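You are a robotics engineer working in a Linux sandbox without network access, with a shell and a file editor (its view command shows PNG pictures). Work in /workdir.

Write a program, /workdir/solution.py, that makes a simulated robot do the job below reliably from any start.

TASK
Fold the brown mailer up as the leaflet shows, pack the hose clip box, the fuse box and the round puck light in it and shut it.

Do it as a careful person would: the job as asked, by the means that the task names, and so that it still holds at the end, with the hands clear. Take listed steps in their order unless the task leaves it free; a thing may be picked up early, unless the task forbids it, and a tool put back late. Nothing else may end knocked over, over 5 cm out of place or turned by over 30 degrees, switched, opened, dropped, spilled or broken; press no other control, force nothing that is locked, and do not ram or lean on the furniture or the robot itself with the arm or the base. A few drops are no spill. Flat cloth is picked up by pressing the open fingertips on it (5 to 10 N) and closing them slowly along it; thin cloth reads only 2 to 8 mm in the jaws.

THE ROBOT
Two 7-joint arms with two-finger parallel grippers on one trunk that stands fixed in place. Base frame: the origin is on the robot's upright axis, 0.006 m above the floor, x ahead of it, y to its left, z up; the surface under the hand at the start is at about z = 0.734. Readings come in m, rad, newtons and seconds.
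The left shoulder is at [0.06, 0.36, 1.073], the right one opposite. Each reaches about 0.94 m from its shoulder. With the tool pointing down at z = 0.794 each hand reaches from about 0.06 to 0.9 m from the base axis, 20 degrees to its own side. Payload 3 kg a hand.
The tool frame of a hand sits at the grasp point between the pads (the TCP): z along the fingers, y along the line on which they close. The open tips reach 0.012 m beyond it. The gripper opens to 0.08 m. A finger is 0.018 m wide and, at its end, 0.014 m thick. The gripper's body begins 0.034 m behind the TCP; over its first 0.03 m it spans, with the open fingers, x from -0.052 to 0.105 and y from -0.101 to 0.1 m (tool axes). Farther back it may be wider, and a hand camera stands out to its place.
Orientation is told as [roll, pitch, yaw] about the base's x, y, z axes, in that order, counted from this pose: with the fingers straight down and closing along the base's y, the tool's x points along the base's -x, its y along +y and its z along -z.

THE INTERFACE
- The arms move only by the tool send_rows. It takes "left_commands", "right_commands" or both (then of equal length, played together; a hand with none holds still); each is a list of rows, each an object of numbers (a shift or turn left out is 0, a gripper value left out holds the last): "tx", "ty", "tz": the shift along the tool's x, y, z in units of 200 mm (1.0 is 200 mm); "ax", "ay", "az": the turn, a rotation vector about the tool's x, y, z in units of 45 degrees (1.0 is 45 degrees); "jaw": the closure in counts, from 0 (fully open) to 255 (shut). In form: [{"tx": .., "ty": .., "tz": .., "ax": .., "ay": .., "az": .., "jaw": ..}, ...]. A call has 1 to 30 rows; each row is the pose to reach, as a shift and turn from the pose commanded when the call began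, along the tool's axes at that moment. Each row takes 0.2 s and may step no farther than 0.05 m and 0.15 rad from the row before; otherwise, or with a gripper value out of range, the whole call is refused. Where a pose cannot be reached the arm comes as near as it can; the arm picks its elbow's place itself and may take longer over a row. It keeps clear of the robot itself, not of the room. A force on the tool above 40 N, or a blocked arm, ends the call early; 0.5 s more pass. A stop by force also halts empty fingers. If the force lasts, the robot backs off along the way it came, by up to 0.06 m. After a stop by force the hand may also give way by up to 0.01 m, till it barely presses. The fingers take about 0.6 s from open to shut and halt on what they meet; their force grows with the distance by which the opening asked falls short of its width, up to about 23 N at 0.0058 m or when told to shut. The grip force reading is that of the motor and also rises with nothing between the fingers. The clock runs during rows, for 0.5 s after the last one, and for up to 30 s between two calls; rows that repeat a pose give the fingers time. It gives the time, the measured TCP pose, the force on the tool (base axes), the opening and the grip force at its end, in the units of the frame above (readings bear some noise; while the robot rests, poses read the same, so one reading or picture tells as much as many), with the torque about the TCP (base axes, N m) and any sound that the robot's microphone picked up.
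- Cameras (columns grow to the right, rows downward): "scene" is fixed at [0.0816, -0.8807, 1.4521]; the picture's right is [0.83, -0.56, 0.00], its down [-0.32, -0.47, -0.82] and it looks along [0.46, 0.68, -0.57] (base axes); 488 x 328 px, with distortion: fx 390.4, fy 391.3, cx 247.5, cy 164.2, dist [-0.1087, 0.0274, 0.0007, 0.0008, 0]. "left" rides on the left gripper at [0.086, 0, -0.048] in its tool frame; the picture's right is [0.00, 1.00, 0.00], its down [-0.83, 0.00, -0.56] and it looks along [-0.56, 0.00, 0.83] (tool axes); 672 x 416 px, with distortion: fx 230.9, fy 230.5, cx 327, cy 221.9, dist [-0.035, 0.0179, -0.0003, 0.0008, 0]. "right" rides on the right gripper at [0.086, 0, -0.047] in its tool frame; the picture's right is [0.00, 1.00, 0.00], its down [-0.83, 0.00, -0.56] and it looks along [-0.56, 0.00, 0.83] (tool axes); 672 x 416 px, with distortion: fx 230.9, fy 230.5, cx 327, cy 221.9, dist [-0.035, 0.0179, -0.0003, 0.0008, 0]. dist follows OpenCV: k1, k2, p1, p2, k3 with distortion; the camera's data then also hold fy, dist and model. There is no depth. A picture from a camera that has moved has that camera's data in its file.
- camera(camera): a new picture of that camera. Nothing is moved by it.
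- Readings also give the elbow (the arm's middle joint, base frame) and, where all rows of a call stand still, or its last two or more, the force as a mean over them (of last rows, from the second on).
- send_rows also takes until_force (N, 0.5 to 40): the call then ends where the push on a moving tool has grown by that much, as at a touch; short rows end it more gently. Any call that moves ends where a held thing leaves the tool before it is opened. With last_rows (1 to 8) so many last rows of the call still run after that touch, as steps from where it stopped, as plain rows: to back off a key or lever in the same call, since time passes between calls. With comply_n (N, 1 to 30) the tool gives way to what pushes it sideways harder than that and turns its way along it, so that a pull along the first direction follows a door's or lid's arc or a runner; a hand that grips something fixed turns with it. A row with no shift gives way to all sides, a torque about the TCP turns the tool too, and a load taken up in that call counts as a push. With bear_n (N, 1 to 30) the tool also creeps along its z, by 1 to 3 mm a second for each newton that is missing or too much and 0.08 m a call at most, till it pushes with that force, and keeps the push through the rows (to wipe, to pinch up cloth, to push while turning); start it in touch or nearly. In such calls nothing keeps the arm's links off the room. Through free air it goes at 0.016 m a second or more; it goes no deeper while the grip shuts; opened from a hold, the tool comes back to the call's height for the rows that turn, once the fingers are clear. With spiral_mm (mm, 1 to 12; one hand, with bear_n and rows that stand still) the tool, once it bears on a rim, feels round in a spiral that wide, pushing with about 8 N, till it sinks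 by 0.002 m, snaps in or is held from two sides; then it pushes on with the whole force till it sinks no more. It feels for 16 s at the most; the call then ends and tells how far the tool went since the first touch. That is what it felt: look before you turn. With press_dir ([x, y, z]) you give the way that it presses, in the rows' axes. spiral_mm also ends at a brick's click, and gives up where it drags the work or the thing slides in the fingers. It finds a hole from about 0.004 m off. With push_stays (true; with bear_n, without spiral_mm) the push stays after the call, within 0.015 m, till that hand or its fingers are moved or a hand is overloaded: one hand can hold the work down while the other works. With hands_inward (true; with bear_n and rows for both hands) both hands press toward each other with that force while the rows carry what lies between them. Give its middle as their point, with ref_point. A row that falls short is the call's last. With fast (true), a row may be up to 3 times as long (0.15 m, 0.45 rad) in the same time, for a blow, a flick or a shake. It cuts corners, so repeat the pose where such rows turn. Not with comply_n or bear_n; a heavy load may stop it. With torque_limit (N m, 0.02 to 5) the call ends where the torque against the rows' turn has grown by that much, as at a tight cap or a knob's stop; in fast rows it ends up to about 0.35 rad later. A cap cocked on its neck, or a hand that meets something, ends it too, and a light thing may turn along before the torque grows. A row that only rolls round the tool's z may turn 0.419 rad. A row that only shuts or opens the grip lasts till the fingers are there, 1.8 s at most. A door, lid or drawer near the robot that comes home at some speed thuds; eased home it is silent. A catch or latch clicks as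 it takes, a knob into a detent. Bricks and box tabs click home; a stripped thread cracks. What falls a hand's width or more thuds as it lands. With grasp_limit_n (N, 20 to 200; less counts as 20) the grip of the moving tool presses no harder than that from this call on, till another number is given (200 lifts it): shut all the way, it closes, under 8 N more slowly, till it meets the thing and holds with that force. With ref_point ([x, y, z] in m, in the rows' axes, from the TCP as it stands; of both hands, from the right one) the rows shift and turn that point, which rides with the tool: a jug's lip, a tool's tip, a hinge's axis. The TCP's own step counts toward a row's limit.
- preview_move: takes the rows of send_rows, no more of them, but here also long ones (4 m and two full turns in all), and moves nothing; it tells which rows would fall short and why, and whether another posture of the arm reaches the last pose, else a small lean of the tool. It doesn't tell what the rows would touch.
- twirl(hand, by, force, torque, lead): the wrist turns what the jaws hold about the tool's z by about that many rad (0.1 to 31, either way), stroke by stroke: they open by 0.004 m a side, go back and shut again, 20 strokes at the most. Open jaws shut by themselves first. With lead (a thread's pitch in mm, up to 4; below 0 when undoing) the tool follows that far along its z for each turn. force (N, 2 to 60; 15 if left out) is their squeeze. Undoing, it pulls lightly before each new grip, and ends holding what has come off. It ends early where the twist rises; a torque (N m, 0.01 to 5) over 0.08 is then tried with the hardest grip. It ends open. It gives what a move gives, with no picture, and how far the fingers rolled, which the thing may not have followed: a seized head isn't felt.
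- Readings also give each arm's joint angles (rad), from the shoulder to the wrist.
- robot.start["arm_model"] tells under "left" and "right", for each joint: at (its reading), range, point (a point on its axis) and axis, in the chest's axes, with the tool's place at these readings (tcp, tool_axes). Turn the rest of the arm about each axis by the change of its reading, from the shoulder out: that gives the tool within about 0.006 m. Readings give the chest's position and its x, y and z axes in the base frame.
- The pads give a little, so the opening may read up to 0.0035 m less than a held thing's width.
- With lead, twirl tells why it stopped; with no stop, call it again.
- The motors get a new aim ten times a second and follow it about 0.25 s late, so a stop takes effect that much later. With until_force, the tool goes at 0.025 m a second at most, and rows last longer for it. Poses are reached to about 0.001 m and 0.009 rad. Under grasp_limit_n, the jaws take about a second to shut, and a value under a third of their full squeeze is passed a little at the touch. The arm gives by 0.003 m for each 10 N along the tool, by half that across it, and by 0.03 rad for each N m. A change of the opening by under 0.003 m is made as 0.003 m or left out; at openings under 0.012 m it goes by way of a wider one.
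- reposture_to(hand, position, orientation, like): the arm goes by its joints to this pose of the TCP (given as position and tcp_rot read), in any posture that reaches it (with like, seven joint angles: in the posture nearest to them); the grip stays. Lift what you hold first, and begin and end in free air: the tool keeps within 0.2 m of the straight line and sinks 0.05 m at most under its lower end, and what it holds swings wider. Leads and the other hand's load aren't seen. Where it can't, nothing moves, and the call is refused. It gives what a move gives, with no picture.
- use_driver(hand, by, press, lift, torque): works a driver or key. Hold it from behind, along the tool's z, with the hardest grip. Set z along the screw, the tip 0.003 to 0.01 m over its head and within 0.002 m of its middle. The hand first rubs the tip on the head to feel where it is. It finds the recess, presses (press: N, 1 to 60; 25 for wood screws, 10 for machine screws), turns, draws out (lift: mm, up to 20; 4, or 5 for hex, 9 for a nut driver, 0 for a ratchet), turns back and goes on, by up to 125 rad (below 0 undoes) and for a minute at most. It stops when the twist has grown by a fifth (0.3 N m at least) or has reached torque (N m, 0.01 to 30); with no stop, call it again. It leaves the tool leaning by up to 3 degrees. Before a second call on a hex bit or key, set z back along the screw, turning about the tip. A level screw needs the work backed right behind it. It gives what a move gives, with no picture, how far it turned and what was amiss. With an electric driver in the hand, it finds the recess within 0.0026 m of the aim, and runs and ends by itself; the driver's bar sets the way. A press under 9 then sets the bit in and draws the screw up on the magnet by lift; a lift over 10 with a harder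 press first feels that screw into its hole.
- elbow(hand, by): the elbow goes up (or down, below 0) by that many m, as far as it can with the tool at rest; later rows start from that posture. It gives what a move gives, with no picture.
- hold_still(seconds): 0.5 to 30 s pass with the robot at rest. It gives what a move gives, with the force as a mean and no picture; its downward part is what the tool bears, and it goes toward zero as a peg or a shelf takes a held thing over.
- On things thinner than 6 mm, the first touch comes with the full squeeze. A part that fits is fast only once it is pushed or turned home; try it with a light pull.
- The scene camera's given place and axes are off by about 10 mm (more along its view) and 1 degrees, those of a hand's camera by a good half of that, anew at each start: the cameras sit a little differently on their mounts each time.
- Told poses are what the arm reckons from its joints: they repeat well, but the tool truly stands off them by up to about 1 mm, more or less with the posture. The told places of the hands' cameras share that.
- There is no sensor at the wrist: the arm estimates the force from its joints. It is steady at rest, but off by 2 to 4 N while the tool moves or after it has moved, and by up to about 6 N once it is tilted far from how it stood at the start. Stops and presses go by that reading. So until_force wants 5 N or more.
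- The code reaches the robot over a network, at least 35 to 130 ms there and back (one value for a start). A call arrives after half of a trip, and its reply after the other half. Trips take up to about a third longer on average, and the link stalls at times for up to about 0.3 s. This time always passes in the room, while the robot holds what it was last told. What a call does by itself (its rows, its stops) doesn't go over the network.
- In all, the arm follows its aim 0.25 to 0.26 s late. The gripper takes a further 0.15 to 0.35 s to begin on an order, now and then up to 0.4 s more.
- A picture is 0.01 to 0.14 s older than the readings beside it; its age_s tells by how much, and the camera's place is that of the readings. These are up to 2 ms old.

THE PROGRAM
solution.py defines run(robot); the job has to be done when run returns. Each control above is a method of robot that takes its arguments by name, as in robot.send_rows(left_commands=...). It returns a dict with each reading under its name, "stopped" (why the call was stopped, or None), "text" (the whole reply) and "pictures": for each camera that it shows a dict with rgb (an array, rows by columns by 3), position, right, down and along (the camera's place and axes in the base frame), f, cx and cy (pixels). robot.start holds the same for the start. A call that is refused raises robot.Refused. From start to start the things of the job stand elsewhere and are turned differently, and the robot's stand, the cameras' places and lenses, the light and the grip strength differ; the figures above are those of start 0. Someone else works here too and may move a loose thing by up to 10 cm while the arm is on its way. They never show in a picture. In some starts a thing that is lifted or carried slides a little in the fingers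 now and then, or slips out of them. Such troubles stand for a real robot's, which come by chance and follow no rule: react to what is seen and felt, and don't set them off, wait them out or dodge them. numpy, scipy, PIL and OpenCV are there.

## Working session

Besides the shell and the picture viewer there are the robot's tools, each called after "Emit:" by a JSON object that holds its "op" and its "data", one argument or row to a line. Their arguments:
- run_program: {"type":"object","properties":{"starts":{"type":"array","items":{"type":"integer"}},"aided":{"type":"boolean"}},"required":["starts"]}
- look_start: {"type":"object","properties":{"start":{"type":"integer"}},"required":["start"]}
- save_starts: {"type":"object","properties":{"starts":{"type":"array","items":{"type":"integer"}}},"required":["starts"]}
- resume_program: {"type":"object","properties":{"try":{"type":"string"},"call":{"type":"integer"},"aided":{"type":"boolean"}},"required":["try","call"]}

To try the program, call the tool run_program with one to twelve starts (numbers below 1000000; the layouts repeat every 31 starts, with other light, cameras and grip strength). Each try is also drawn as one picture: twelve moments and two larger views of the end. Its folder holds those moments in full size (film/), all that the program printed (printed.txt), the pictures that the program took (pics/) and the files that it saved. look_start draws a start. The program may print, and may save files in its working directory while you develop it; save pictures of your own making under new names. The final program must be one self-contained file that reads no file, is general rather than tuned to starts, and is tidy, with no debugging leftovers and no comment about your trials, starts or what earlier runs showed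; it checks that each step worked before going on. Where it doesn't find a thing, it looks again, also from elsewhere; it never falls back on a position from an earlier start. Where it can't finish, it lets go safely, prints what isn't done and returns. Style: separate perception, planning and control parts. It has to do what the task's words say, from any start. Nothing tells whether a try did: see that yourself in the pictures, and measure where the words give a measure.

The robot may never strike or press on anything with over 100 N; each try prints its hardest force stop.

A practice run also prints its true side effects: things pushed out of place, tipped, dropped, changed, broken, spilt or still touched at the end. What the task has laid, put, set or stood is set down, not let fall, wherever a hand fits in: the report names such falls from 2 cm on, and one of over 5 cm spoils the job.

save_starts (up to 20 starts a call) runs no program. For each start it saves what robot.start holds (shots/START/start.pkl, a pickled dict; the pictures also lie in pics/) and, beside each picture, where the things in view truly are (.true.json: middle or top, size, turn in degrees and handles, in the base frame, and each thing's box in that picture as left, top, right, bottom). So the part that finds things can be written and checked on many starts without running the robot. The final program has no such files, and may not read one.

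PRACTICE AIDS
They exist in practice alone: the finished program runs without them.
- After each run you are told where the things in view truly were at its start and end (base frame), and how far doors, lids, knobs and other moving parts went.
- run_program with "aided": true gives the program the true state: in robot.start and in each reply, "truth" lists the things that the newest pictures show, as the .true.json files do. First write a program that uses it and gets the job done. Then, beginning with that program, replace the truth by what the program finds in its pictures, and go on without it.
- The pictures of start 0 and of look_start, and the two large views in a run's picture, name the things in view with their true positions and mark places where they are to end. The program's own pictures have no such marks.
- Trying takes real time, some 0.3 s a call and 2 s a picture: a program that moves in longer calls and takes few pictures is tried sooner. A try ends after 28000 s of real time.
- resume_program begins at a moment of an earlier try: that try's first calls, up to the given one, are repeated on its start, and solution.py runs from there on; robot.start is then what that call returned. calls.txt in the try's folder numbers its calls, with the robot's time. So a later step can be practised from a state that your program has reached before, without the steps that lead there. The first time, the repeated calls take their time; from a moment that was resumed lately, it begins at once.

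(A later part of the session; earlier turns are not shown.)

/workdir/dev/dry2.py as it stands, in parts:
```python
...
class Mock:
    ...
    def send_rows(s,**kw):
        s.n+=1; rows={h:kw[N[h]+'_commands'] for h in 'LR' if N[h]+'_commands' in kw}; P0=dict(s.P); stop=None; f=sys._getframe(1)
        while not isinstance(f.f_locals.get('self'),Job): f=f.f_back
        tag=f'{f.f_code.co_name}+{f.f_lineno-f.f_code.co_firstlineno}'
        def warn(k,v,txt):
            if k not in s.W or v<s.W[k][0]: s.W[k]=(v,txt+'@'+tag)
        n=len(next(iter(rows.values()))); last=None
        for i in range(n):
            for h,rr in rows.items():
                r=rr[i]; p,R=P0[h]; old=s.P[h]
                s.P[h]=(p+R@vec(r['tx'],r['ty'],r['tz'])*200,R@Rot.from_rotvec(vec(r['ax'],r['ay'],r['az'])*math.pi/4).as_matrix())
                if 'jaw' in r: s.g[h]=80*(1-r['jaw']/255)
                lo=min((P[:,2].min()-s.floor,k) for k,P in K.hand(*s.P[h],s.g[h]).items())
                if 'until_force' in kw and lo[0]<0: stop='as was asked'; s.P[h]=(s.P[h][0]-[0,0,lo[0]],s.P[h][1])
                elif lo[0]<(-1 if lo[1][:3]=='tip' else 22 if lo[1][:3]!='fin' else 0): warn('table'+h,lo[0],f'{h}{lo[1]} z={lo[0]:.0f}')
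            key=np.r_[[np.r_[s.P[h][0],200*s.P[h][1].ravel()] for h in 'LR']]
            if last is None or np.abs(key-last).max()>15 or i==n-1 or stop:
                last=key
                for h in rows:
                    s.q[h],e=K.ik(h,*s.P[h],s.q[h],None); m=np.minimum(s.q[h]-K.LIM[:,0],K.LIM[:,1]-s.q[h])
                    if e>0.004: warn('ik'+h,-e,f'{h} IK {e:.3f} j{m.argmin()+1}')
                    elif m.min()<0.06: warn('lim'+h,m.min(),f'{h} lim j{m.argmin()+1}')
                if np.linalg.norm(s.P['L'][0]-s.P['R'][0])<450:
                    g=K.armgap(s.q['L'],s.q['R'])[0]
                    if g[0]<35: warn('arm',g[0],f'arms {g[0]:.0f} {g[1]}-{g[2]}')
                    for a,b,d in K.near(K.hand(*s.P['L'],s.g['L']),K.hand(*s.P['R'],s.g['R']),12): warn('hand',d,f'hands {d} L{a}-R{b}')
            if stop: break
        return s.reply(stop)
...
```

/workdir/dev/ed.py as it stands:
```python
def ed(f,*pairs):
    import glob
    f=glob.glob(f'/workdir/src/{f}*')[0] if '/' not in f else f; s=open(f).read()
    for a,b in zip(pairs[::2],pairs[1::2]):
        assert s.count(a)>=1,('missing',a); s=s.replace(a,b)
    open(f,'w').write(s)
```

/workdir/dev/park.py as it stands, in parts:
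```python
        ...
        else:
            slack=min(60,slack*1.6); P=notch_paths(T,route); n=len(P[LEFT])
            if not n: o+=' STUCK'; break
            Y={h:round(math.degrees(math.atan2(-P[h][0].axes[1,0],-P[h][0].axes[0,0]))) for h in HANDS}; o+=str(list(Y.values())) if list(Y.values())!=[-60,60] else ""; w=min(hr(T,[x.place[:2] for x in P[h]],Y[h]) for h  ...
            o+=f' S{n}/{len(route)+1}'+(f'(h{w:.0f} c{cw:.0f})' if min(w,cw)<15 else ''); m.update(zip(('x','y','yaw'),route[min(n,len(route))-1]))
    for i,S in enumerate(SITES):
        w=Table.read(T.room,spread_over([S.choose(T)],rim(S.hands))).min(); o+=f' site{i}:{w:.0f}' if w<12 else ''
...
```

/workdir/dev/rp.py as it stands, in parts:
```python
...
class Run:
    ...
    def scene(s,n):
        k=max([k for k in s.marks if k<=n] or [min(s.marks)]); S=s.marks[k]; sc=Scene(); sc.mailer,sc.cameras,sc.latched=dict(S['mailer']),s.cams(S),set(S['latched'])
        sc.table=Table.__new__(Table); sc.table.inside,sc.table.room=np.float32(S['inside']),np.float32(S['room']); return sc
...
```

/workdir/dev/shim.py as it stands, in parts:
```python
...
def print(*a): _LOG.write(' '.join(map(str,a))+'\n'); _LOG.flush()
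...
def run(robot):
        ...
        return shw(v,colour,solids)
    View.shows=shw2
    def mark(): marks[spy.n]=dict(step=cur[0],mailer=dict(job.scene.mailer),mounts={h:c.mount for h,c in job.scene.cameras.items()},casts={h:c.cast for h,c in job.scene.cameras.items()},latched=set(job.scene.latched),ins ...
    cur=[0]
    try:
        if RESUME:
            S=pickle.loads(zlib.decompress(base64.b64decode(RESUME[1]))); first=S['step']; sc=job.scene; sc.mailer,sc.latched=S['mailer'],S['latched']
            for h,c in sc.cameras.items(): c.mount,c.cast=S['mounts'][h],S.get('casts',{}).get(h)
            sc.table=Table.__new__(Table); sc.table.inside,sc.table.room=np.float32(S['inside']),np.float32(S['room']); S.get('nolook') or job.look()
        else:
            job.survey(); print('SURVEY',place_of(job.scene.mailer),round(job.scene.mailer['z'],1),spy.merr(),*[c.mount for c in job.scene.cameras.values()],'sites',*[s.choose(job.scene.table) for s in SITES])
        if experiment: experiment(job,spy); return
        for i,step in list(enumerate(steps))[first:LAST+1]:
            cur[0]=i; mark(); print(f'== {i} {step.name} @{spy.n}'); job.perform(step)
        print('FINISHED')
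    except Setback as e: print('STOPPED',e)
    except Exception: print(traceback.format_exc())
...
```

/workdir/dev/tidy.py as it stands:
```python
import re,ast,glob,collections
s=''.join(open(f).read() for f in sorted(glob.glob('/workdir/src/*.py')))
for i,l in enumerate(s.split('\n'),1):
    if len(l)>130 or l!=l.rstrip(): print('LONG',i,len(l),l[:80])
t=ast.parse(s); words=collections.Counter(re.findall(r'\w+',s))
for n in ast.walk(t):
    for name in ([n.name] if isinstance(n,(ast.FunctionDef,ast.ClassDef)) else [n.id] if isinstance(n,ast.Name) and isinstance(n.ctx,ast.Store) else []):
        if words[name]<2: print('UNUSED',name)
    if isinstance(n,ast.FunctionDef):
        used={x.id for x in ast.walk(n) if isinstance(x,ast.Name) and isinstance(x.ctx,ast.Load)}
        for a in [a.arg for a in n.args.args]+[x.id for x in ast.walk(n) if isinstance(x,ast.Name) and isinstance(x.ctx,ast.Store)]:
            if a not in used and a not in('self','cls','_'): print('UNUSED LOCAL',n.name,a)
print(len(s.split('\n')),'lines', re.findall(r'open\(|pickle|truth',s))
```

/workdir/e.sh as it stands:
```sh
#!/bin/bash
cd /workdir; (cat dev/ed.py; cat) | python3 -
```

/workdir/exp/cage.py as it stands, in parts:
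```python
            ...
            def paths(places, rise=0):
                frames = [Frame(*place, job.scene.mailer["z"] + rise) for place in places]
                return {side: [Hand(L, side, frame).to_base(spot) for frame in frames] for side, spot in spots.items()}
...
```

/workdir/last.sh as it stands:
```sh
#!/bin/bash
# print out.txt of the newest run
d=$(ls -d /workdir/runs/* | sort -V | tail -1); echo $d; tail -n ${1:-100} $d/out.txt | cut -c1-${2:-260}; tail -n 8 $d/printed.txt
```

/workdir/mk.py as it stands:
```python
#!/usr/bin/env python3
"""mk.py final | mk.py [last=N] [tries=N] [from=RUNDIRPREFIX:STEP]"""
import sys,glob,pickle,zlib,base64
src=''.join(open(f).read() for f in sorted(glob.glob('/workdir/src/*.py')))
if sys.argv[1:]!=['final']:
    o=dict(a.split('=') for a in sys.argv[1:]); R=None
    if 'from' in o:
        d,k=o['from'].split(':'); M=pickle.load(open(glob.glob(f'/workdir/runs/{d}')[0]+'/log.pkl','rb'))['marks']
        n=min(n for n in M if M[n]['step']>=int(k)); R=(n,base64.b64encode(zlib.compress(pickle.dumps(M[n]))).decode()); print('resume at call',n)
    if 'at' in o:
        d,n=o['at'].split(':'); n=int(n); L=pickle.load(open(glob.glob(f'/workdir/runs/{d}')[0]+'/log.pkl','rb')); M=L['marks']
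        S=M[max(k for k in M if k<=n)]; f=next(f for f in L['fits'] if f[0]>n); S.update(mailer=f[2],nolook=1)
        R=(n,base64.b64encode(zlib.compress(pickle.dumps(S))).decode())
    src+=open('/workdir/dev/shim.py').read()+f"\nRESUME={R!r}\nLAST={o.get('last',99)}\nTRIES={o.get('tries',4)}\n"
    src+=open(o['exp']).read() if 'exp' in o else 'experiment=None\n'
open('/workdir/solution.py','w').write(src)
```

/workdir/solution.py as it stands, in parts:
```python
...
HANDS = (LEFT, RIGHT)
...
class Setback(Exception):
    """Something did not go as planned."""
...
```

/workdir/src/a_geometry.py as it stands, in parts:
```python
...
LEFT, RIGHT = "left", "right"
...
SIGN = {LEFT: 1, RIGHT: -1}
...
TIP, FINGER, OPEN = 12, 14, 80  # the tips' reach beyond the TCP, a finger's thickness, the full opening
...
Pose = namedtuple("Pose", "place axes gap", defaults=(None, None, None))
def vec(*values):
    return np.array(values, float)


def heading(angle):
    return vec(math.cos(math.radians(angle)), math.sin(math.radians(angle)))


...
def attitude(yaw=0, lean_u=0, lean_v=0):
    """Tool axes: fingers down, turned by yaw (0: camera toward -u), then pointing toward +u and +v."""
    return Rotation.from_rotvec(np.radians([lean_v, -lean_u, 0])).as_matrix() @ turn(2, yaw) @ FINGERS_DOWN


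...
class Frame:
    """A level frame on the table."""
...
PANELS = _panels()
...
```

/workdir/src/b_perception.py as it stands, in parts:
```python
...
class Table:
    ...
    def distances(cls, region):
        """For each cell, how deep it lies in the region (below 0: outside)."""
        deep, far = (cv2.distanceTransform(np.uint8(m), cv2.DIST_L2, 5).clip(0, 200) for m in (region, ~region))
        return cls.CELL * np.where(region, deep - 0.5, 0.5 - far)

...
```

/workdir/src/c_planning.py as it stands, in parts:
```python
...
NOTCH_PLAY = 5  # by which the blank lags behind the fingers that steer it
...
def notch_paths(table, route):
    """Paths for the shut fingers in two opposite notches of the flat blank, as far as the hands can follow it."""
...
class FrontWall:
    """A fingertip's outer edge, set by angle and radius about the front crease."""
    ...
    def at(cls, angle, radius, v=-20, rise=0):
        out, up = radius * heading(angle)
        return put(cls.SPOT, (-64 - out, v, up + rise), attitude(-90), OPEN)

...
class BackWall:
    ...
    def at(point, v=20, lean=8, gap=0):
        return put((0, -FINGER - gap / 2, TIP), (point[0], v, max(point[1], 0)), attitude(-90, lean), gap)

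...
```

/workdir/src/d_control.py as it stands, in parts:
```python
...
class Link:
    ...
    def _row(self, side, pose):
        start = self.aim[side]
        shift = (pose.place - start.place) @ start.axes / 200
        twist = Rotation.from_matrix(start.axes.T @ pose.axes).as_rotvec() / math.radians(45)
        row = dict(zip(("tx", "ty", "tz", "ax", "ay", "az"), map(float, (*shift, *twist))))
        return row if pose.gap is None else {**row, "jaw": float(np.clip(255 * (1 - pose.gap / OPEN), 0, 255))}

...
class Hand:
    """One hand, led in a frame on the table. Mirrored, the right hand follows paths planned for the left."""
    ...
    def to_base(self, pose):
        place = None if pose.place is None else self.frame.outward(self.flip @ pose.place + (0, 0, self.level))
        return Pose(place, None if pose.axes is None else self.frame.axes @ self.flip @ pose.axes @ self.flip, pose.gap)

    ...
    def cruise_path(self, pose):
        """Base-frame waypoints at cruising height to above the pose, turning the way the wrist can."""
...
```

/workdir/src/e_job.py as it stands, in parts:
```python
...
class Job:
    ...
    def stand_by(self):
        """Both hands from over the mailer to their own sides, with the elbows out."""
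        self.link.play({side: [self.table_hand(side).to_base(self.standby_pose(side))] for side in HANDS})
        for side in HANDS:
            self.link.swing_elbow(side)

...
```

Emit:
{"op": "resume_program", "data": {
  "try": "082_start406",
  "call": 90,
  "aided": true
}}

```text
start 406: the program ran to its end; ended at 187 s after 12 calls; force stops 0; side effects: none; picture: runs/085_start406/film.png
truly, at the start (base frame, m): brown mailer middle [0.563, -0.007, 0.736], turned 132.0 degrees; hose clip box middle [0.607, -0.373, 0.744], turned -123.0 degrees; brown mailer inside top [0.56, -0.009, 0.737], turned 132.0 degrees; fuse box middle [0.411, 0.315, 0.743], turned -98.0 degrees; round puck light middle [0.668, 0.24, 0.743], turned -78.0 degrees; brown mailer left back ear middle [0.578, -0.167, 0.736], turned to 0.0 degrees (shut 90.0, open 0.0); brown mailer left lid wing middle [0.498, -0.225, 0.736], turned to 0.0 degrees (shut 90.0, open 0.0); brown mailer back wall middle [0.49, -0.073, 0.736], turned to -0.0 degrees (shut 90.0, open 0.0); brown mailer lid middle [0.419, -0.138, 0.736], turned to 0.0 degrees (shut 90.0, open 0.0); brown mailer right front ear middle [0.547, 0.154, 0.736], turned to -0.0 degrees (shut 90.0, open 0.0); brown mailer left outer wall middle [0.655, -0.108, 0.736], turned to 0.0 degrees (shut 90.0, open 0.0); brown mailer left wall top middle [0.681, -0.136, 0.736], turned to 0.0 degrees (shut 90.0, open 0.0); brown mailer tuck flap middle [0.351, -0.201, 0.736], turned to -0.0 degrees (shut 90.0, open 0.0); brown mailer left inner wall middle [0.705, -0.163, 0.736], turned to 0.0 degrees (shut 90.0, open 0.0); brown mailer right lid wing middle [0.339, -0.052, 0.736], turned to 0.0 degrees (shut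 90.0, open 0.0); brown mailer right inner wall middle [0.42, 0.149, 0.736], turned to 0.0 degrees (shut 90.0, open 0.0)
truly, at the end (base frame, m): brown mailer middle [0.501, 0.042, 0.736], turned -171.0 degrees; hose clip box middle [0.607, -0.373, 0.744], turned -123.0 degrees; brown mailer inside top [0.501, 0.038, 0.737], turned -171.0 degrees; fuse box middle [0.409, 0.39, 0.743], turned -98.0 degrees; round puck light middle [0.748, 0.29, 0.743], turned -78.0 degrees; brown mailer left front ear middle [0.613, 0.157, 0.736], turned to 0.0 degrees (shut 90.0, open 0.0); brown mailer left wall top middle [0.674, 0.068, 0.736], turned to 0.0 degrees (shut 90.0, open 0.0); brown mailer left inner wall middle [0.71, 0.074, 0.736], turned to 0.0 degrees (shut 90.0, open 0.0); brown mailer left outer wall middle [0.637, 0.063, 0.736], turned to -0.0 degrees (shut 90.0, open 0.0); brown mailer front wall middle [0.486, 0.138, 0.736], turned to 0.0 degrees (shut 90.0, open 0.0); brown mailer left back ear middle [0.643, -0.034, 0.736], turned to 0.0 degrees (shut 90.0, open 0.0); brown mailer back wall middle [0.516, -0.055, 0.736], turned to -0.0 degrees (shut 90.0, open 0.0); brown mailer left lid wing middle [0.646, -0.134, 0.736], turned to 0.0 degrees (shut 90.0, open 0.0); brown mailer right front ear middle [0.359, 0.118, 0.736], turned to 0.0 degrees (shut 90.0, open 0.0); brown mailer lid middle [0.53, -0.15, 0.736], turned to 0.0 degrees (shut 90.0, open 0.0); brown mailer right outer wall middle [0.365, 0.021, 0.736], turned to 0.0 degrees (shut 90.0, open 0.0)
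truly, parts that move: brown mailer left back ear turns from 90 (shut) to 0 (open) degrees: 0 at the start, 0 to 0 on the way, 0 at the end; brown mailer left lid wing turns from 90 (shut) to 0 (open) degrees: 0 at the start, 0 to 0 on the way, 0 at the end; brown mailer back wall turns from 90 (shut) to 0 (open) degrees: -0 at the start, -0 to -0 on the way, -0 at the end; brown mailer lid turns from 90 (shut) to 0 (open) degrees: 0 at the start, 0 to 0 on the way, 0 at the end; brown mailer right front ear turns from 90 (shut) to 0 (open) degrees: -0 at the start, -0 to -0 on the way, 0 at the end; brown mailer left outer wall turns from 90 (shut) to 0 (open) degrees: 0 at the start, 0 to 0 on the way, -0 at the end; brown mailer left wall top turns from 90 (shut) to 0 (open) degrees: 0 at the start, 0 to 0 on the way, 0 at the end; brown mailer tuck flap turns from 90 (shut) to 0 (open) degrees: -0 at the start, -0 to -0 on the way, 0 at the end
```

```bash
cd /workdir && ./last.sh 50 400; grep -h "find_table" runs/0[6-8]*/out.txt | grep slide_flat | sed 's/.*find_table \([LR]\)([-0-9]* [-0-9]* \([0-9.]*\)).*/\2/' | sort -n | awk '{printf "%s ",$1}'; echo;  grep -h "find_table" runs/0[6-8]*/out.txt | grep -v slide_flat | grep -v ease | sed 's/.*find_table \([LR]\)([-0-9]* [-0-9]* \([0-9.]*\)).*/\2/' | sort -n | awk '{printf "%s ",$1}'
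```

```text
/workdir/runs/085_start406
{'name': 'brown mailer', 'centre': [0.501, 0.042, 0.736], 'size': [0.206, 0.128, 0.003], 'yaw': -171.0, 'tilt': 0, 'foot_top_z': [0.734, 0.737]} [669.  147.  778.8] [-77.4 182.4  44.3] [ -0.1  -0.2 -60.1]
[668.6 146.6  17.3] [-0.5, -3.0, -0.7]
1.6361203383380718 [668.9 146.6 749. ] stopped in row 9 (left hand): the force on the tool changed by as much as was asked; the commanded pose now lies on the row's line, as far along as the tool got [-0.4, -2.5, 1.2]
[668.9 147.1  17.8] [0.4, -0.9, -0.2]
1.536120338338049 [669.1 147.1 748.9] stopped in row 10 (left hand): the force on the tool changed by as much as was asked; the commanded pose now lies on the row's line, as far along as the tool got [0.7, -1.6, 0.1]
[669.5 147.5  17.6] [0.3, -0.8, -0.3]
1.6361203383380718 [669.4 147.5 749. ] stopped in row 10 (left hand): the force on the tool changed by as much as was asked; the commanded pose now lies on the row's line, as far along as the tool got [0.5, -0.8, 0.1]
[669.8 146.2  17.8] [-0.3, -1.6, -0.9]
1.536120338338049 [669.6 146.8 748.9] stopped in row 10 (left hand): the force on the tool changed by as much as was asked; the commanded pose now lies on the row's line, as far along as the tool got [-0.2, -2.3, -0.1]
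10.9 10.9 11.0 11.1 11.3 11.4 11.4 11.5 11.5 11.5 11.5 11.5 11.6 11.6 11.6 11.6 11.6 11.7 11.7 11.7 11.7 11.7 11.7 11.7 11.7 11.7 11.7 11.7 11.8 11.8 11.8 11.8 11.8 11.8 11.8 11.8 11.8 11.8 11.8 11.8 11.8 11.8 11.8 11.8 11.8 11.8 11.9 11.9 11.9 11.9 11.9 11.9 11.9 11.9 11.9 11.9 11.9 11.9 11.9 11.9 11.9 11.9 11.9 11.9 11.9 11.9 11.9 11.9 11.9 11.9 11.9 11.9 11.9 11.9 11.9 12.0 12.0 12.0 12.0 12.0 12.0 12.0 12.0 12.0 12.0 12.0 12.0 12.0 12.0 12.0 12.0 12.0 12.0 12.0 12.0 12.0 12.0 12.0 12.0 12.0 12.0 12.0 12.0 12.0 12.0 12.0 12.0 12.0 12.0 12.0 12.0 12.0 12.0 12.1 12.1 12.1 12.1 12.1 12.1 12.1 12.1 12.1 12.1 12.1 12.1 12.1 12.1 12.1 12.1 12.1 12.1 12.1 12.1 12.1 12.1 12.1 12.1 12.1 12.1 12.1 12.2 12.2 12.2 12.2 12.2 12.2 12.2 12.2 12.2 12.2 12.2 12.2 12.3 12.3 12.3 12.3 12.3 12.3 12.3 12.3 12.3 12.3 12.3 12.3 12.3 12.3 12.3 12.3 12.4 12.4 12.4 12.4 12.4 12.4 12.4 12.4 12.4 12.4 12.5 12.5 12.5 12.6 12.6 12.6 12.6 12.6 12.7 12.7 12.7 13.0 13.0 13.1 13.2 13.8 13.9 13.9 14.0 14.0 14.4 14.4 14.7 14.8 14.8 14.9 14.9 14.9 14.9 14.9 14.9 15.0 15.0 15.0 15.2 21.9 
9.7 10.3 10.5 11.0 11.2 11.3 11.4 11.5 11.5 11.5 11.5 11.6 11.6 11.6 11.6 11.6 11.6 11.6 11.6 11.6 11.6 11.7 11.7 11.7 11.7 11.7 11.7 11.7 11.7 11.7 11.7 11.8 11.8 11.8 11.8 11.8 11.8 11.8 11.8 11.8 11.8 11.8 11.8 11.8 11.8 11.8 11.8 11.8 11.8 11.9 11.9 11.9 11.9 11.9 11.9 11.9 11.9 11.9 11.9 11.9 11.9 11.9 11.9 11.9 11.9 12.0 12.0 12.0 12.0 12.0 12.0 12.0 12.0 12.0 12.0 12.0 12.0 12.0 12.0 12.0 12.0 12.0 12.0 12.0 12.0 12.0 12.0 12.0 12.0 12.0 12.1 12.1 12.1 12.1 12.1 12.1 12.1 12.1 12.1 12.1 12.1 12.1 12.1 12.1 12.1 12.1 12.1 12.1 12.1 12.1 12.1 12.1 12.1 12.1 12.1 12.1 12.1 12.1 12.1 12.1 12.1 12.1 12.1 12.1 12.2 12.2 12.2 12.2 12.2 12.2 12.2 12.2 12.2 12.2 12.2 12.2 12.2 12.2 12.2 12.2 12.2 12.2 12.2 12.2 12.2 12.2 12.2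 12.2 12.2 12.2 12.2 12.2 12.3 12.3 12.3 12.3 12.3 12.3 12.3 12.3 12.3 12.3 12.3 12.3 12.3 12.3 12.3 12.3 12.3 12.4 12.4 12.4 12.4 12.4 12.4 12.4 12.4 12.4 12.4 12.5 12.6 12.6 12.6 12.6 12.7 12.7 12.7 12.7 12.7 12.7 12.8 12.8 12.9 13.1 13.3 23.9 
```

```bash
cd /workdir && grep -h SURVEY runs/0[6-8]*/out.txt | sed 's/.*\] \([0-9.]*\) |M.*/\1/' | grep -v SURVEY | sort -n | awk '{printf "%s ",$1}'; sed -n 1,171p src/a_geometry.py | grep -n -i -A22 "^PANELS\|def _panels\|outer wall" | head -60; cat > exp/body.py <<'E'
def run(robot):
    job=Job(robot); link=job.link; job.scene.mailer={**dict.fromkeys(PANELS,0.),'x':407,'y':84,'yaw':2,'z':733}
    job.stand_by()
    first=True
    for side,ys in ((RIGHT,(20,60,100,140,180)),(LEFT,(-60,-20,20,60))):
      for z in (733,715):
        for y in ys:
            o=f'{side} z{z} y{y}: '
            for x in range(390,481,10):
                w=Hand(link,side,Frame(x,y,0,z),side==RIGHT)
                path=[Pose((-150,170,260),attitude(-45),OPEN),FrontWall.at(0,77,rise=110),FrontWall.at(0,77),FrontWall.at(40,80),FrontWall.at(8,80,92),FrontWall.at(0,70,92,2)]
                P=w.cruise_path(path[0])+[w.to_base(p) for p in path]
                r=robot.preview_move(**{side+'_commands':[link._row(side,p) for p in P]})
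                if first: print(r); first=False
                t=r['text']; m=re.findall(r'row (\d+)',t)
                o+=f' {x}:'+('B' if 'body' in t else 'o' if not m else '?')+''.join(sorted(set(m)))
            print(o)
E
./mk.py exp=exp/body.py
```

```text
731.1 731.4 731.5 731.6 731.6 732.2 732.5 732.6 733.1 733.8 734.3 734.7 734.8 735.0 735.2 735.6 737.2 737.3 738.2 739.0 739.6 739.6 739.9 740.1 740.1 740.1 740.3 740.4 740.7 741.2 741.6 742.0 742.4 742.4 744.1 744.1 744.2 744.6 744.6 745.2 745.2 745.2 745.3 745.7 746.0 746.1 746.2 746.9 746.9 747.0 747.2 747.8 747.8 748.9 749.7 750.1 750.1 750.3 750.3 750.5 95:def _panels():
96-    """Each panel of the flat blank: the panel it hangs on, its crease's axis, sense and place, its corners."""
97-    tuck = [(256.7, 88), (297, 88), (305.4, 86.3), (312.6, 81.6), (317.3, 74.4), (319, 66)]
98-    ear = [(66.5, 100), (66.5, 156), (71, 160.2), (114.5, 160.2), (127.3, 136), (130, 100)]
99-    wing = [(135, 92), (137, 104), (146.5, 120.5), (162.5, 135.5), (188, 151.6), (229.5, 151.6), (251, 92)]
100-    panels = {
101-        "front wall": ("base", 1, 1, (-64, 0), rectangle(-131.5, -64, -100, 100)),
102-        "back wall": ("base", 1, -1, (64, 0), rectangle(64, 132, -100, 100)),
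103-        "lid": ("back wall", 1, -1, (132, 0), rectangle(132, 256.7, -92, 92)),
104-        "tuck": ("lid", 1, -1, (256.7, 0), tuck + [(u, -v) for u, v in tuck]),
105-    }
106-    for side, s in SIGN.items():
107-        for name, parent, crease, outline in (
108-            ("front ear", "front wall", 100, [(-u, v) for u, v in ear]),
109-            ("back ear", "back wall", 100, ear),
110:            ("outer wall", "base", 103.4, rectangle(-65.4, 65.4, 103.4, 171.3)),
111:            ("wall top", f"{side} outer wall", 171.3, rectangle(-61.5, 61.5, 171.3, 178)),
112-            ("inner wall", f"{side} wall top", 178, [(-61.5, 178), (61.5, 178), (58.5, 245.5), (-58.5, 245.5)]),
113-            ("wing", "lid", 92, wing),
114-        ):
115-            panels[f"{side} {name}"] = (parent, 0, s, (0, s * crease), [(u, s * v) for u, v in outline])
116-    return {name: (parent, axis, sense, vec(*place, CARD / 2), prism(outline, 0, CARD))
117-            for name, (parent, axis, sense, place, outline) in panels.items()}
118-
119-
120:PANELS = _panels()
121-BASE = prism(rectangle(-64, 64, -103.4, 103.4), 0, CARD)
122-
123-
124-def mailer_solids(state):
125-    """The corners of each panel, for a state that holds x, y, z, yaw and the creases' angles."""
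126-    frame = Frame.of(state)
127-    placed, solids = {"base": (frame.axes, frame.origin)}, [frame.outward(BASE)]
128-    for name, (parent, axis, sense, crease, corners) in PANELS.items():
129-        axes, origin = placed[parent]
130-        fold = turn(axis, sense * state[name])
131-        placed[name] = axes, origin = axes @ fold, origin + axes @ (crease - fold @ crease)
132-        solids.append(corners @ axes.T + origin)
133-    return solids
134-
135-
136-def apart(one, other):
137-    """How far two places of the mailer differ, at most, over its base."""
138-    return np.linalg.norm(Frame.of(one).outward(BASE) - Frame.of(other).outward(BASE), axis=1).max()
139-
140-
141-class Thing(namedtuple("Thing", "name colour length width height round")):
142-    def body(self):
```

Emit:
{"op": "resume_program", "data": {
  "try": "083_start432",
  "call": 82
}}

```text
start 432: the program ran to its end; ended at 178 s after 181 calls; force stops 0; side effects: none; picture: runs/086_start432/film.png
truly, at the start (base frame, m): brown mailer middle [0.389, 0.01, 0.735], turned -76.0 degrees; hose clip box middle [0.372, -0.443, 0.743], turned 96.0 degrees; brown mailer inside top [0.393, 0.011, 0.736], turned -76.0 degrees; fuse box middle [0.654, 0.252, 0.742], turned -152.0 degrees; round puck light middle [0.382, 0.369, 0.742], turned -11.0 degrees; mailer leaflet middle [0.693, -0.355, 0.866], turned -75.0 degrees; brown mailer left back ear middle [0.453, 0.158, 0.735], turned to 0.0 degrees (shut 90.0, open 0.0); brown mailer left lid wing middle [0.552, 0.17, 0.735], turned to 0.0 degrees (shut 90.0, open 0.0); brown mailer left inner wall middle [0.34, 0.216, 0.735], turned to 0.0 degrees (shut 90.0, open 0.0); brown mailer left wall top middle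 [0.348, 0.18, 0.735], turned to 0.0 degrees (shut 90.0, open 0.0); brown mailer left outer wall middle [0.357, 0.144, 0.735], turned to 0.0 degrees (shut 90.0, open 0.0); brown mailer right inner wall middle [0.439, -0.195, 0.735], turned to 0.0 degrees (shut 90.0, open 0.0); brown mailer right back ear middle [0.514, -0.092, 0.735], turned to 0.0 degrees (shut 90.0, open 0.0); brown mailer right lid wing middle [0.607, -0.058, 0.735], turned to 0.0 degrees (shut 90.0, open 0.0); brown mailer lid middle [0.578, 0.056, 0.735], turned to -0.0 degrees (shut 90.0, open 0.0); brown mailer right wall top middle [0.43, -0.16, 0.735], turned to 0.0 degrees (shut 90.0, open 0.0)
truly, at the end (base frame, m): brown mailer middle [0.407, 0.084, 0.735], turned -88.0 degrees; hose clip box middle [0.372, -0.443, 0.743], turned 96.0 degrees; brown mailer inside top [0.411, 0.084, 0.736], turned -88.0 degrees; fuse box middle [0.789, 0.339, 0.742], turned -152.0 degrees; round puck light middle [0.382, 0.509, 0.742], turned -11.0 degrees; mailer leaflet middle [0.693, -0.355, 0.866], turned -75.0 degrees; brown mailer left inner wall middle [0.401, 0.295, 0.735], turned to -0.0 degrees (shut 90.0, open 0.0); brown mailer left back ear middle [0.5, 0.215, 0.735], turned to 0.5 degrees (shut 90.0, open 0.0); brown mailer left wall top middle [0.402, 0.258, 0.735], turned to -0.0 degrees (shut 90.0, open 0.0); brown mailer left lid wing middle [0.599, 0.207, 0.735], turned to 0.0 degrees (shut 90.0, open 0.0); brown mailer left outer wall middle [0.403, 0.221, 0.735], turned to 0.0 degrees (shut 90.0, open 0.0); brown mailer right inner wall middle [0.413, -0.128, 0.735], turned to 0.0 degrees (shut 90.0, open 0.0); brown mailer right wall top middle [0.412, -0.091, 0.735], turned to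 0.2 degrees (shut 90.0, open 0.0); brown mailer right back ear middle [0.508, -0.042, 0.735], turned to 0.1 degrees (shut 90.0, open 0.0); brown mailer right outer wall middle [0.411, -0.054, 0.735], turned to -0.0 degrees (shut 90.0, open 0.0); brown mailer left front ear middle [0.307, 0.209, 0.735], turned to 0.0 degrees (shut 90.0, open 0.0)
truly, parts that move: brown mailer left back ear turns from 90 (shut) to 0 (open) degrees: 0 at the start, 0 to 0.5 on the way, 0.5 at the end; brown mailer left lid wing turns from 90 (shut) to 0 (open) degrees: 0 at the start, 0 to 0 on the way, 0 at the end; brown mailer left inner wall turns from 90 (shut) to 0 (open) degrees: 0 at the start, 0 to 0 on the way, -0 at the end; brown mailer left wall top turns from 90 (shut) to 0 (open) degrees: 0 at the start, 0 to 0 on the way, -0 at the end; brown mailer left outer wall turns from 90 (shut) to 0 (open) degrees: 0 at the start, 0 to 0 on the way, 0 at the end; brown mailer right inner wall turns from 90 (shut) to 0 (open) degrees: 0 at the start, 0 to 0 on the way, 0 at the end; brown mailer right back ear turns from 90 (shut) to 0 (open) degrees: 0 at the start, 0 to 0.1 on the way, 0.1 at the end; brown mailer right lid wing turns from 90 (shut) to 0 (open) degrees: 0 at the start, 0 to 0 on the way, 0 at the end
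```

```bash
cd /workdir && ./last.sh 50 900
```

```text
/workdir/runs/086_start432
{'stopped': None, 'text': "right hand would fall short: row 5, 8 (row 5: the arm would meet the robot's body; short by 0.012 m and 0.0 rad; no clear posture reaches the last pose from here; it does with the tool turned by [0.0, 0.262, 0.0] rad about the base axes)", 'right hand would fall short': "row 5, 8 (row 5: the arm would meet the robot's body; short by 0.012 m and 0.0 rad; no clear posture reaches the last pose from here; it does with the tool turned by [0.0, 0.262, 0.0] rad about the base axes)", 'pictures': {}}
right z733 y20:  390:B5 400:B5 410:B5 420:o 430:o 440:o 450:o 460:o 470:o 480:o
right z733 y60:  390:B5 400:B5 410:B5 420:o 430:o 440:o 450:o 460:o 470:o 480:o
right z733 y100:  390:B5 400:B5 410:B5 420:o 430:o 440:o 450:o 460:o 470:o 480:o
right z733 y140:  390:B5 400:B5 410:B5 420:o 430:o 440:o 450:o 460:o 470:o 480:o
right z733 y180:  390:B5 400:B5 410:B5 420:o 430:o 440:o 450:o 460:o 470:o 480:o
right z715 y20:  390:B5 400:B5 410:B5 420:o 430:o 440:o 450:o 460:o 470:o 480:o
right z715 y60:  390:B5 400:B5 410:B5 420:o 430:o 440:o 450:o 460:o 470:o 480:o
right z715 y100:  390:B5 400:B5 410:B5 420:o 430:o 440:o 450:o 460:o 470:o 480:o
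right z715 y140:  390:B5 400:B5 410:B5 420:o 430:o 440:o 450:o 460:o 470:o 480:o
right z715 y180:  390:B5 400:B5 410:B5 420:o 430:o 440:o 450:o 460:o 470:o 480:o
left z733 y-60:  390:B5 400:B5 410:B5 420:o 430:o 440:o 450:o 460:o 470:o 480:o
left z733 y-20:  390:B5 400:B5 410:B5 420:o 430:o 440:o 450:o 460:o 470:o 480:o
left z733 y20:  390:B5 400:B5 410:B5 420:o 430:o 440:o 450:o 460:o 470:o 480:o
left z733 y60:  390:B5 400:B5 410:B5 420:o 430:o 440:o 450:o 460:o 470:o 480:o
left z715 y-60:  390:B5 400:B5 410:B5 420:o 430:o 440:o 450:o 460:o 470:o 480:o
left z715 y-20:  390:B5 400:B5 410:B5 420:o 430:o 440:o 450:o 460:o 470:o 480:o
left z715 y20:  390:B5 400:B5 410:B5 420:o 430:o 440:o 450:o 460:o 470:o 480:o
left z715 y60:  390:?3 400:B5 410:B5 420:o 430:o 440:o 450:o 460:o 470:o 480:o
```

```bash
cd /workdir && sed -n '/^class Table/,/^class Scene/p' src/b_perception.py; sed -n 1,45p src/a_geometry.py; grep -n HAND_PLAN src/*.py
```

```text
class Table:
    """Maps of the table top: how far a place lies inside its edges, and how far from what stands on it."""

    CELL = 10
    GRID = np.stack(np.meshgrid(np.arange(0, 1300, CELL), np.arange(-1000, 1000, CELL), 0, indexing="ij"), -1)[:, :, 0]

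    def __init__(self, views, blank):
        teal = np.zeros(self.GRID.shape[:2], bool)
        for view in views:
            pixels, depths = view.project(self.GRID + (0, 0, blank["z"]))
            near = np.linalg.norm(self.GRID[..., :2] - view.place[:2], axis=-1) < 800
            teal |= (sample(np.float32(view.masks["teal"]), pixels) > 0.9) & (depths > 100) & near
        free = cv2.morphologyEx(np.uint8(teal), cv2.MORPH_OPEN, np.ones((3, 3))) | self.paint(mailer_solids(blank))
        free = cv2.morphologyEx(free, cv2.MORPH_CLOSE, np.ones((3, 3)))
        _, labels, stats, _ = cv2.connectedComponentsWithStats(free)
        bare = teal & (labels == 1 + stats[1:, cv2.CC_STAT_AREA].argmax())
        top = cv2.fillConvexPoly(np.zeros_like(free), cv2.convexHull(cv2.findNonZero(np.uint8(bare))), 1)
        covered = top & ~free
        bulky = cv2.morphologyEx(covered, cv2.MORPH_OPEN, cv2.getStructuringElement(cv2.MORPH_ELLIPSE, (11, 11)))
        standing = covered & cv2.dilate(bulky, np.ones((11, 11)))
        behind = (np.cumsum(top, axis=0) > 0) & (top == 0)
        beside = ~cv2.dilate(top, np.ones((1, 13))).any(axis=0)
        self.inside = self.distances(top > 0)
        self.room = self.distances(~((standing > 0) | behind | beside))

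    @classmethod
    def cells(cls, points):
        return (points[..., :2] - cls.GRID[0, 0, :2])[..., ::-1] / cls.CELL

    @classmethod
    def paint(cls, shapes):
        """The cells under these convex shapes."""
        mask = np.zeros(cls.GRID.shape[:2], np.uint8)
        for shape in shapes:
            cv2.fillConvexPoly(mask, cv2.convexHull(np.int32(8 * cls.cells(shape))), 1, shift=3)
        return mask

    @classmethod
    def distances(cls, region):
        """For each cell, how deep it lies in the region (below 0: outside)."""
        deep, far = (cv2.distanceTransform(np.uint8(m), cv2.DIST_L2, 5).clip(0, 200) for m in (region, ~region))
        return cls.CELL * np.where(region, deep - 0.5, 0.5 - far)

    @classmethod
    def read(cls, field, points):
        return map_coordinates(field, np.moveaxis(cls.cells(points), -1, 0)[::-1], order=1, mode="nearest")


class Scene:
"""Fold a roll-end mailer, pack three things in it and shut it.

Lengths are in mm and angles in degrees. The mailer's frame lies on the table under the middle of its
base: u points toward the lid, v to the left, z up.
"""
import itertools
import math
import re
from collections import namedtuple
from functools import partial

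import cv2
import numpy as np
from scipy.ndimage import map_coordinates
from scipy.spatial.transform import Rotation

# ======================================================================================================
# Geometry: the mailer, the things to pack, the hand
# ======================================================================================================

LEFT, RIGHT = "left", "right"
HANDS = (LEFT, RIGHT)
SIGN = {LEFT: 1, RIGHT: -1}
OTHER = {LEFT: RIGHT, RIGHT: LEFT}
FINGERS_DOWN = np.diag([-1.0, 1.0, -1.0])
MIRROR = np.diag([1.0, -1.0, 1.0])
TIP, FINGER, OPEN = 12, 14, 80  # the tips' reach beyond the TCP, a finger's thickness, the full opening
CARD = 3  # the card's thickness
TABLE_HEIGHT = 740  # only where the search for the true height begins

# A hand's waypoint; what is None stays as it is.
Pose = namedtuple("Pose", "place axes gap", defaults=(None, None, None))


def vec(*values):
    return np.array(values, float)


def heading(angle):
    return vec(math.cos(math.radians(angle)), math.sin(math.radians(angle)))


def turn(axis, angle):
    """The rotation about coordinate axis 0, 1 or 2."""
    c, s = heading(angle)
src/a_geometry.py:169:HAND_PLAN = np.array([(u, v, 0) for u, v in rectangle(-22, 22, -102, 102) + [(-106, -13), (-106, 13), (54, 0)]], float)
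src/c_planning.py:32:    return Table.read(room, spread_over([(*spot[:2], yaw)], rim(HAND_PLAN, 15))).min()
```

```bash
cd /workdir && ./e.sh <<'E'
ed('a','''TABLE_HEIGHT = 740  # only where the search for the true height begins
''','''TABLE_HEIGHT = 740  # only where the search for the true height begins
TRUNK_FRONT = 120  # how far ahead the robot's own body reaches
''')
ed('b','''and how far from what stands on it."""''','''and how far from what stands on or by it."""''',
'''        self.inside = self.distances(top > 0)
        self.room = self.distances(~((standing > 0) | behind | beside))''','''        trunk = self.GRID[..., 0] <= TRUNK_FRONT
        self.inside = self.distances(top > 0)
        self.room = self.distances(~((standing > 0) | behind | beside | trunk))''')
ed('c','''                  [(-60, 250), (60, 250), (230, 152), (319, 88), (319, -88), (230, -152), (60, -250), (-60, -250)],
''','''                  [(u, s * v) for u, v in ((-300, 115), (-60, 250), (60, 250), (230, 152), (319, 88)) for s in (1, -1)],
''',
'''NOTCH_PLAY = 5  # by which the blank lags behind the fingers that steer it
''','''NOTCH_PLAY = 5  # by which the blank lags behind the fingers that steer it
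NOTCH_LEAD = 8  # how much farther from the card's edges they come down
''',
'''if len(notch_paths(table, route[:5])[LEFT]) > len(route[:5]))''','''if len(notch_paths(table, route[:5])[LEFT]) == len(route[:5]) + 2)''',
'''    """Paths for the shut fingers in two opposite notches of the flat blank, as far as the hands can follow it."""
    last_step = route[-1] - route[-2]
    route = np.vstack([route, route[-1] + NOTCH_PLAY * last_step / max(np.linalg.norm(last_step * (1, 1, 3.4)), 1)])
''','''    """Paths for the shut fingers into two opposite notches of the flat blank, and on as far as they can follow it."""
    last_step = route[-1] - route[-2]
    beyond = route[-1] + NOTCH_PLAY * last_step / max(np.linalg.norm(last_step * (1, 1, 3.4)), 1)
''',
'''        for place in route:
            c, s = abs(heading(place[2] - yaw))
            notch = SIGN[hand] * corner * (68 + 9 * c + FINGER * s, 163 + 9 * s + FINGER * c)
''','''        for place in (route[0], *route, beyond):
            (c, s), lead = abs(heading(place[2] - yaw)), 0 if poses else NOTCH_LEAD
            notch = SIGN[hand] * corner * (lead + vec(68 + 9 * c + FINGER * s, 163 + 9 * s + FINGER * c))
''','upright = count > 3','upright = count > 4')
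ed('d','if level > 2:','if level > 4:')
ed('e','if not paths[LEFT]:','if len(paths[LEFT]) < 3:')
E
sed -i 's/np.float32(S\[.room.\]); return sc/np.minimum(np.float32(S["room"]),Table.GRID[...,0]-125); return sc/' dev/rp.py && sed -i "s/np.float32(S\['room'\]); S.get/np.minimum(np.float32(S['room']),Table.GRID[...,0]-125); S.get/" dev/shim.py && sed -i 's/n=len(P\[LEFT\])/n=max(len(P[LEFT])-1,0)/; s/if not n: o+/if n<2: o+/; s/^    for i,S in enumerate(SITES):/    o+=f" ->{place_of(m).round()}"\n    for i,S in enumerate(SITES):/' dev/park.py && grep -c 125 dev/rp.py dev/shim.py && time python3 dev/park.py
```

```text
dev/rp.py:1
dev/shim.py:1
29 [389  11  13] w r S12/12(h51 c2) ->[470 100   0]
3 [ 565   -6 -138] w r[-60, 0] S12/26(h19 c6) S18/18 ->[480  20   0]
12 [487 154   8] b(-8,-8) w S6/6 ->[520 120   0]
11 [ 628  100 -100] b w S22/22 ->[510  20   0]
10 [601 112 -64] w r S18/18(h41 c-0) ->[470  20   0]
9 [541 -21  28] w r S8/8 ->[510  20   0]
7 [451  49 -32] b w S8/8 ->[480  20   0]
6 [423  -0  28] b w r S8/8 ->[460  20   0]
5 [426 -82 -22] w r S12/12 ->[470  20   0]
2 [538 -94  26] w r[-60, 30] S12/12 ->[470  20   0]
1 [536   4 -14] b(5,5) w S6/6 ->[530  20   0]
0 [378  10  -0] w r S10/10 ->[470  20   0]
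4 [ 608    9 -128] b(-22,-22) w r[-60, -30] S12/27(h4 c37) S15/15 ->[510  40   0]
27 [539 -58  52] w r S15/15(h22 c1) ->[470  20   0]
30 [544  86 -91] b w S19/19 ->[470  20   0]
28 [526 -32 -11] w r S8/8 ->[470  20   0]
8 [461  24  -4] w r S6/6 ->[510  20   0] pack blue:-17
25 [377  35 -10] b r[-60, 0] S8/8 ->[450  20   0]
24 [453  71 -18] b r S8/8 ->[470  20   0]
23 [539  14  16] r S10/10(h78 c2) ->[460  60   5]
22 [ 584   63 -131] w r[-60, 30] S11/25(h7 c56) S16/16 ->[510  40  -0]
21 [567 174  39] b S16/16 ->[480  20   0]
19 [640  76 -82] b w r S19/19 ->[520  20   0]
18 [ 490 -200   -2] w r(287,3)[-60, -30] S18/18(h9 c54) ->[520  20   0] pack red:3
17 [502  32   4] w r S6/6 ->[460  20   0]
16 [545  14 -13] w S6/6 ->[520  40   0]
15 [ 389 -156   24] w r S16/16 ->[470  20   0]
13 [510  85   4] b S8/8 ->[480  20   0]
26 [629  40 160] b w r[-60, 30] S15/30(h10 c48)[-60, -30] S16/16 ->[470  20   0]
20 [457 -98   1] w r S10/10(h49 c2) ->[470  20   0]
14 [ 605 -193  -15] w r S18/18 ->[500  20   0]
real	0m38.052s
user	0m34.929s
sys	0m3.172s
```

```bash
cd /workdir && ./e.sh <<'E'
ed('c','''    steerable = (route for route in routes if len(notch_paths(table, route[:5])[LEFT]) == len(route[:5]) + 2)
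''','''    steerable = (route for route in routes
                 if any(len(paths[LEFT]) == len(route[:5]) + 2 for paths in notch_paths(table, route[:5])))
''',
'''    """Paths for the shut fingers into two opposite notches of the flat blank, and on as far as they can follow it."""
''','''    """Pairs of paths, the best first: for the shut fingers into two opposite notches of the flat blank, and on
    as far as they can follow it."""
''',
'''    return max(options, key=lambda option: option[0])[1]
''','''    return [paths for _, paths in sorted(options, key=lambda option: option[0], reverse=True) if len(paths[LEFT]) > 2]
''')
ed('e','''        self.load = None  # the thing last picked up
''','''        self.load = None  # the thing last picked up
        self.unfinished_slides = 0  # after one, the next takes hold of the blank elsewhere
''',
'''        hands, paths = list(map(self.table_hand, HANDS)), notch_paths(self.scene.table, route)
        if len(paths[LEFT]) < 3:
            raise Setback("there is no room to steer the blank")
''','''        hands, choices = list(map(self.table_hand, HANDS)), notch_paths(self.scene.table, route)
        if not choices:
            raise Setback("there is no room to steer the blank")
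        paths = choices[self.unfinished_slides % len(choices)]
        self.unfinished_slides += 1
''',
'''            raise Setback("the blank caught on something")
''','''            raise Setback("the blank caught on something")
        self.unfinished_slides = 0
''')
E
sed -i 's/P=notch_paths(T,route); n=/PP=notch_paths(T,route); P=(PP+[{LEFT:[]}])[0]; o+=f" #{len(PP)}"; n=/' dev/park.py && python3 dev/park.py | head -14 && python3 dev/dry2.py 0 470,100,0 440,120,0 && python3 dev/tidy.py && ./mk.py final && md5sum solution.py
```

```text
29 [389  11  13] w r #1 S12/12(h51 c2) ->[470 100   0]
3 [ 565   -6 -138] w r #2[-60, 0] S12/26(h19 c6) #1 S18/18 ->[480  20   0]
12 [487 154   8] b(-8,-8) w #2 S6/6 ->[520 120   0]
11 [ 628  100 -100] b w #2 S22/22 ->[510  20   0]
10 [601 112 -64] w r #1 S18/18(h41 c-0) ->[470  20   0]
9 [541 -21  28] w r #2 S8/8 ->[510  20   0]
7 [451  49 -32] b w #2 S8/8 ->[480  20   0]
6 [423  -0  28] b w r #2 S8/8 ->[460  20   0]
5 [426 -82 -22] w r #2 S12/12 ->[470  20   0]
2 [538 -94  26] w r #2[-60, 30] S12/12 ->[470  20   0]
1 [536   4 -14] b(5,5) w #2 S6/6 ->[530  20   0]
0 [378  10  -0] w r #2 S10/10 ->[470  20   0]
4 [ 608    9 -128] b(-22,-22) w r #1[-60, -30] S12/27(h4 c37) #1 S15/15 ->[510  40   0]
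27 [539 -58  52] w r #1 S15/15(h22 c1) ->[470  20   0]Traceback (most recent call last):
  File "/workdir/dev/dry2.py", line 63, in <module>
    v=[int(t) for t in a.split(',')]; trial(int(k),*v[:3],v[3:])
                                      ~~~~~^^^^^^^^^^^^^^^^^^^^^
  File "/workdir/dev/dry2.py", line 58, in trial
    else: steps[k].act()
          ~~~~~~~~~~~~^^
  File "sol", line 1448, in raise_front_wall
  File "sol", line 1364, in pin
  File "sol", line 1153, in feel_level
  File "sol", line 1097, in follow
  File "sol", line 1065, in play
Setback: as was asked
```

```bash
cd /workdir && sed -i "s/stop='as was asked'/stop='the force on the tool'/" dev/dry2.py && python3 dev/dry2.py 0 470,100,0 440,120,0; python3 dev/tidy.py && ./mk.py final && md5sum solution.py
./mk.py
```

```text
0 raise the front wall (470, 100, 0)  21 
0 raise the front wall (440, 120, 0)  21 
UNUSED run
1720 lines []
591044bff9f1a7eb8bda18adbdf0e3d6  solution.py
```

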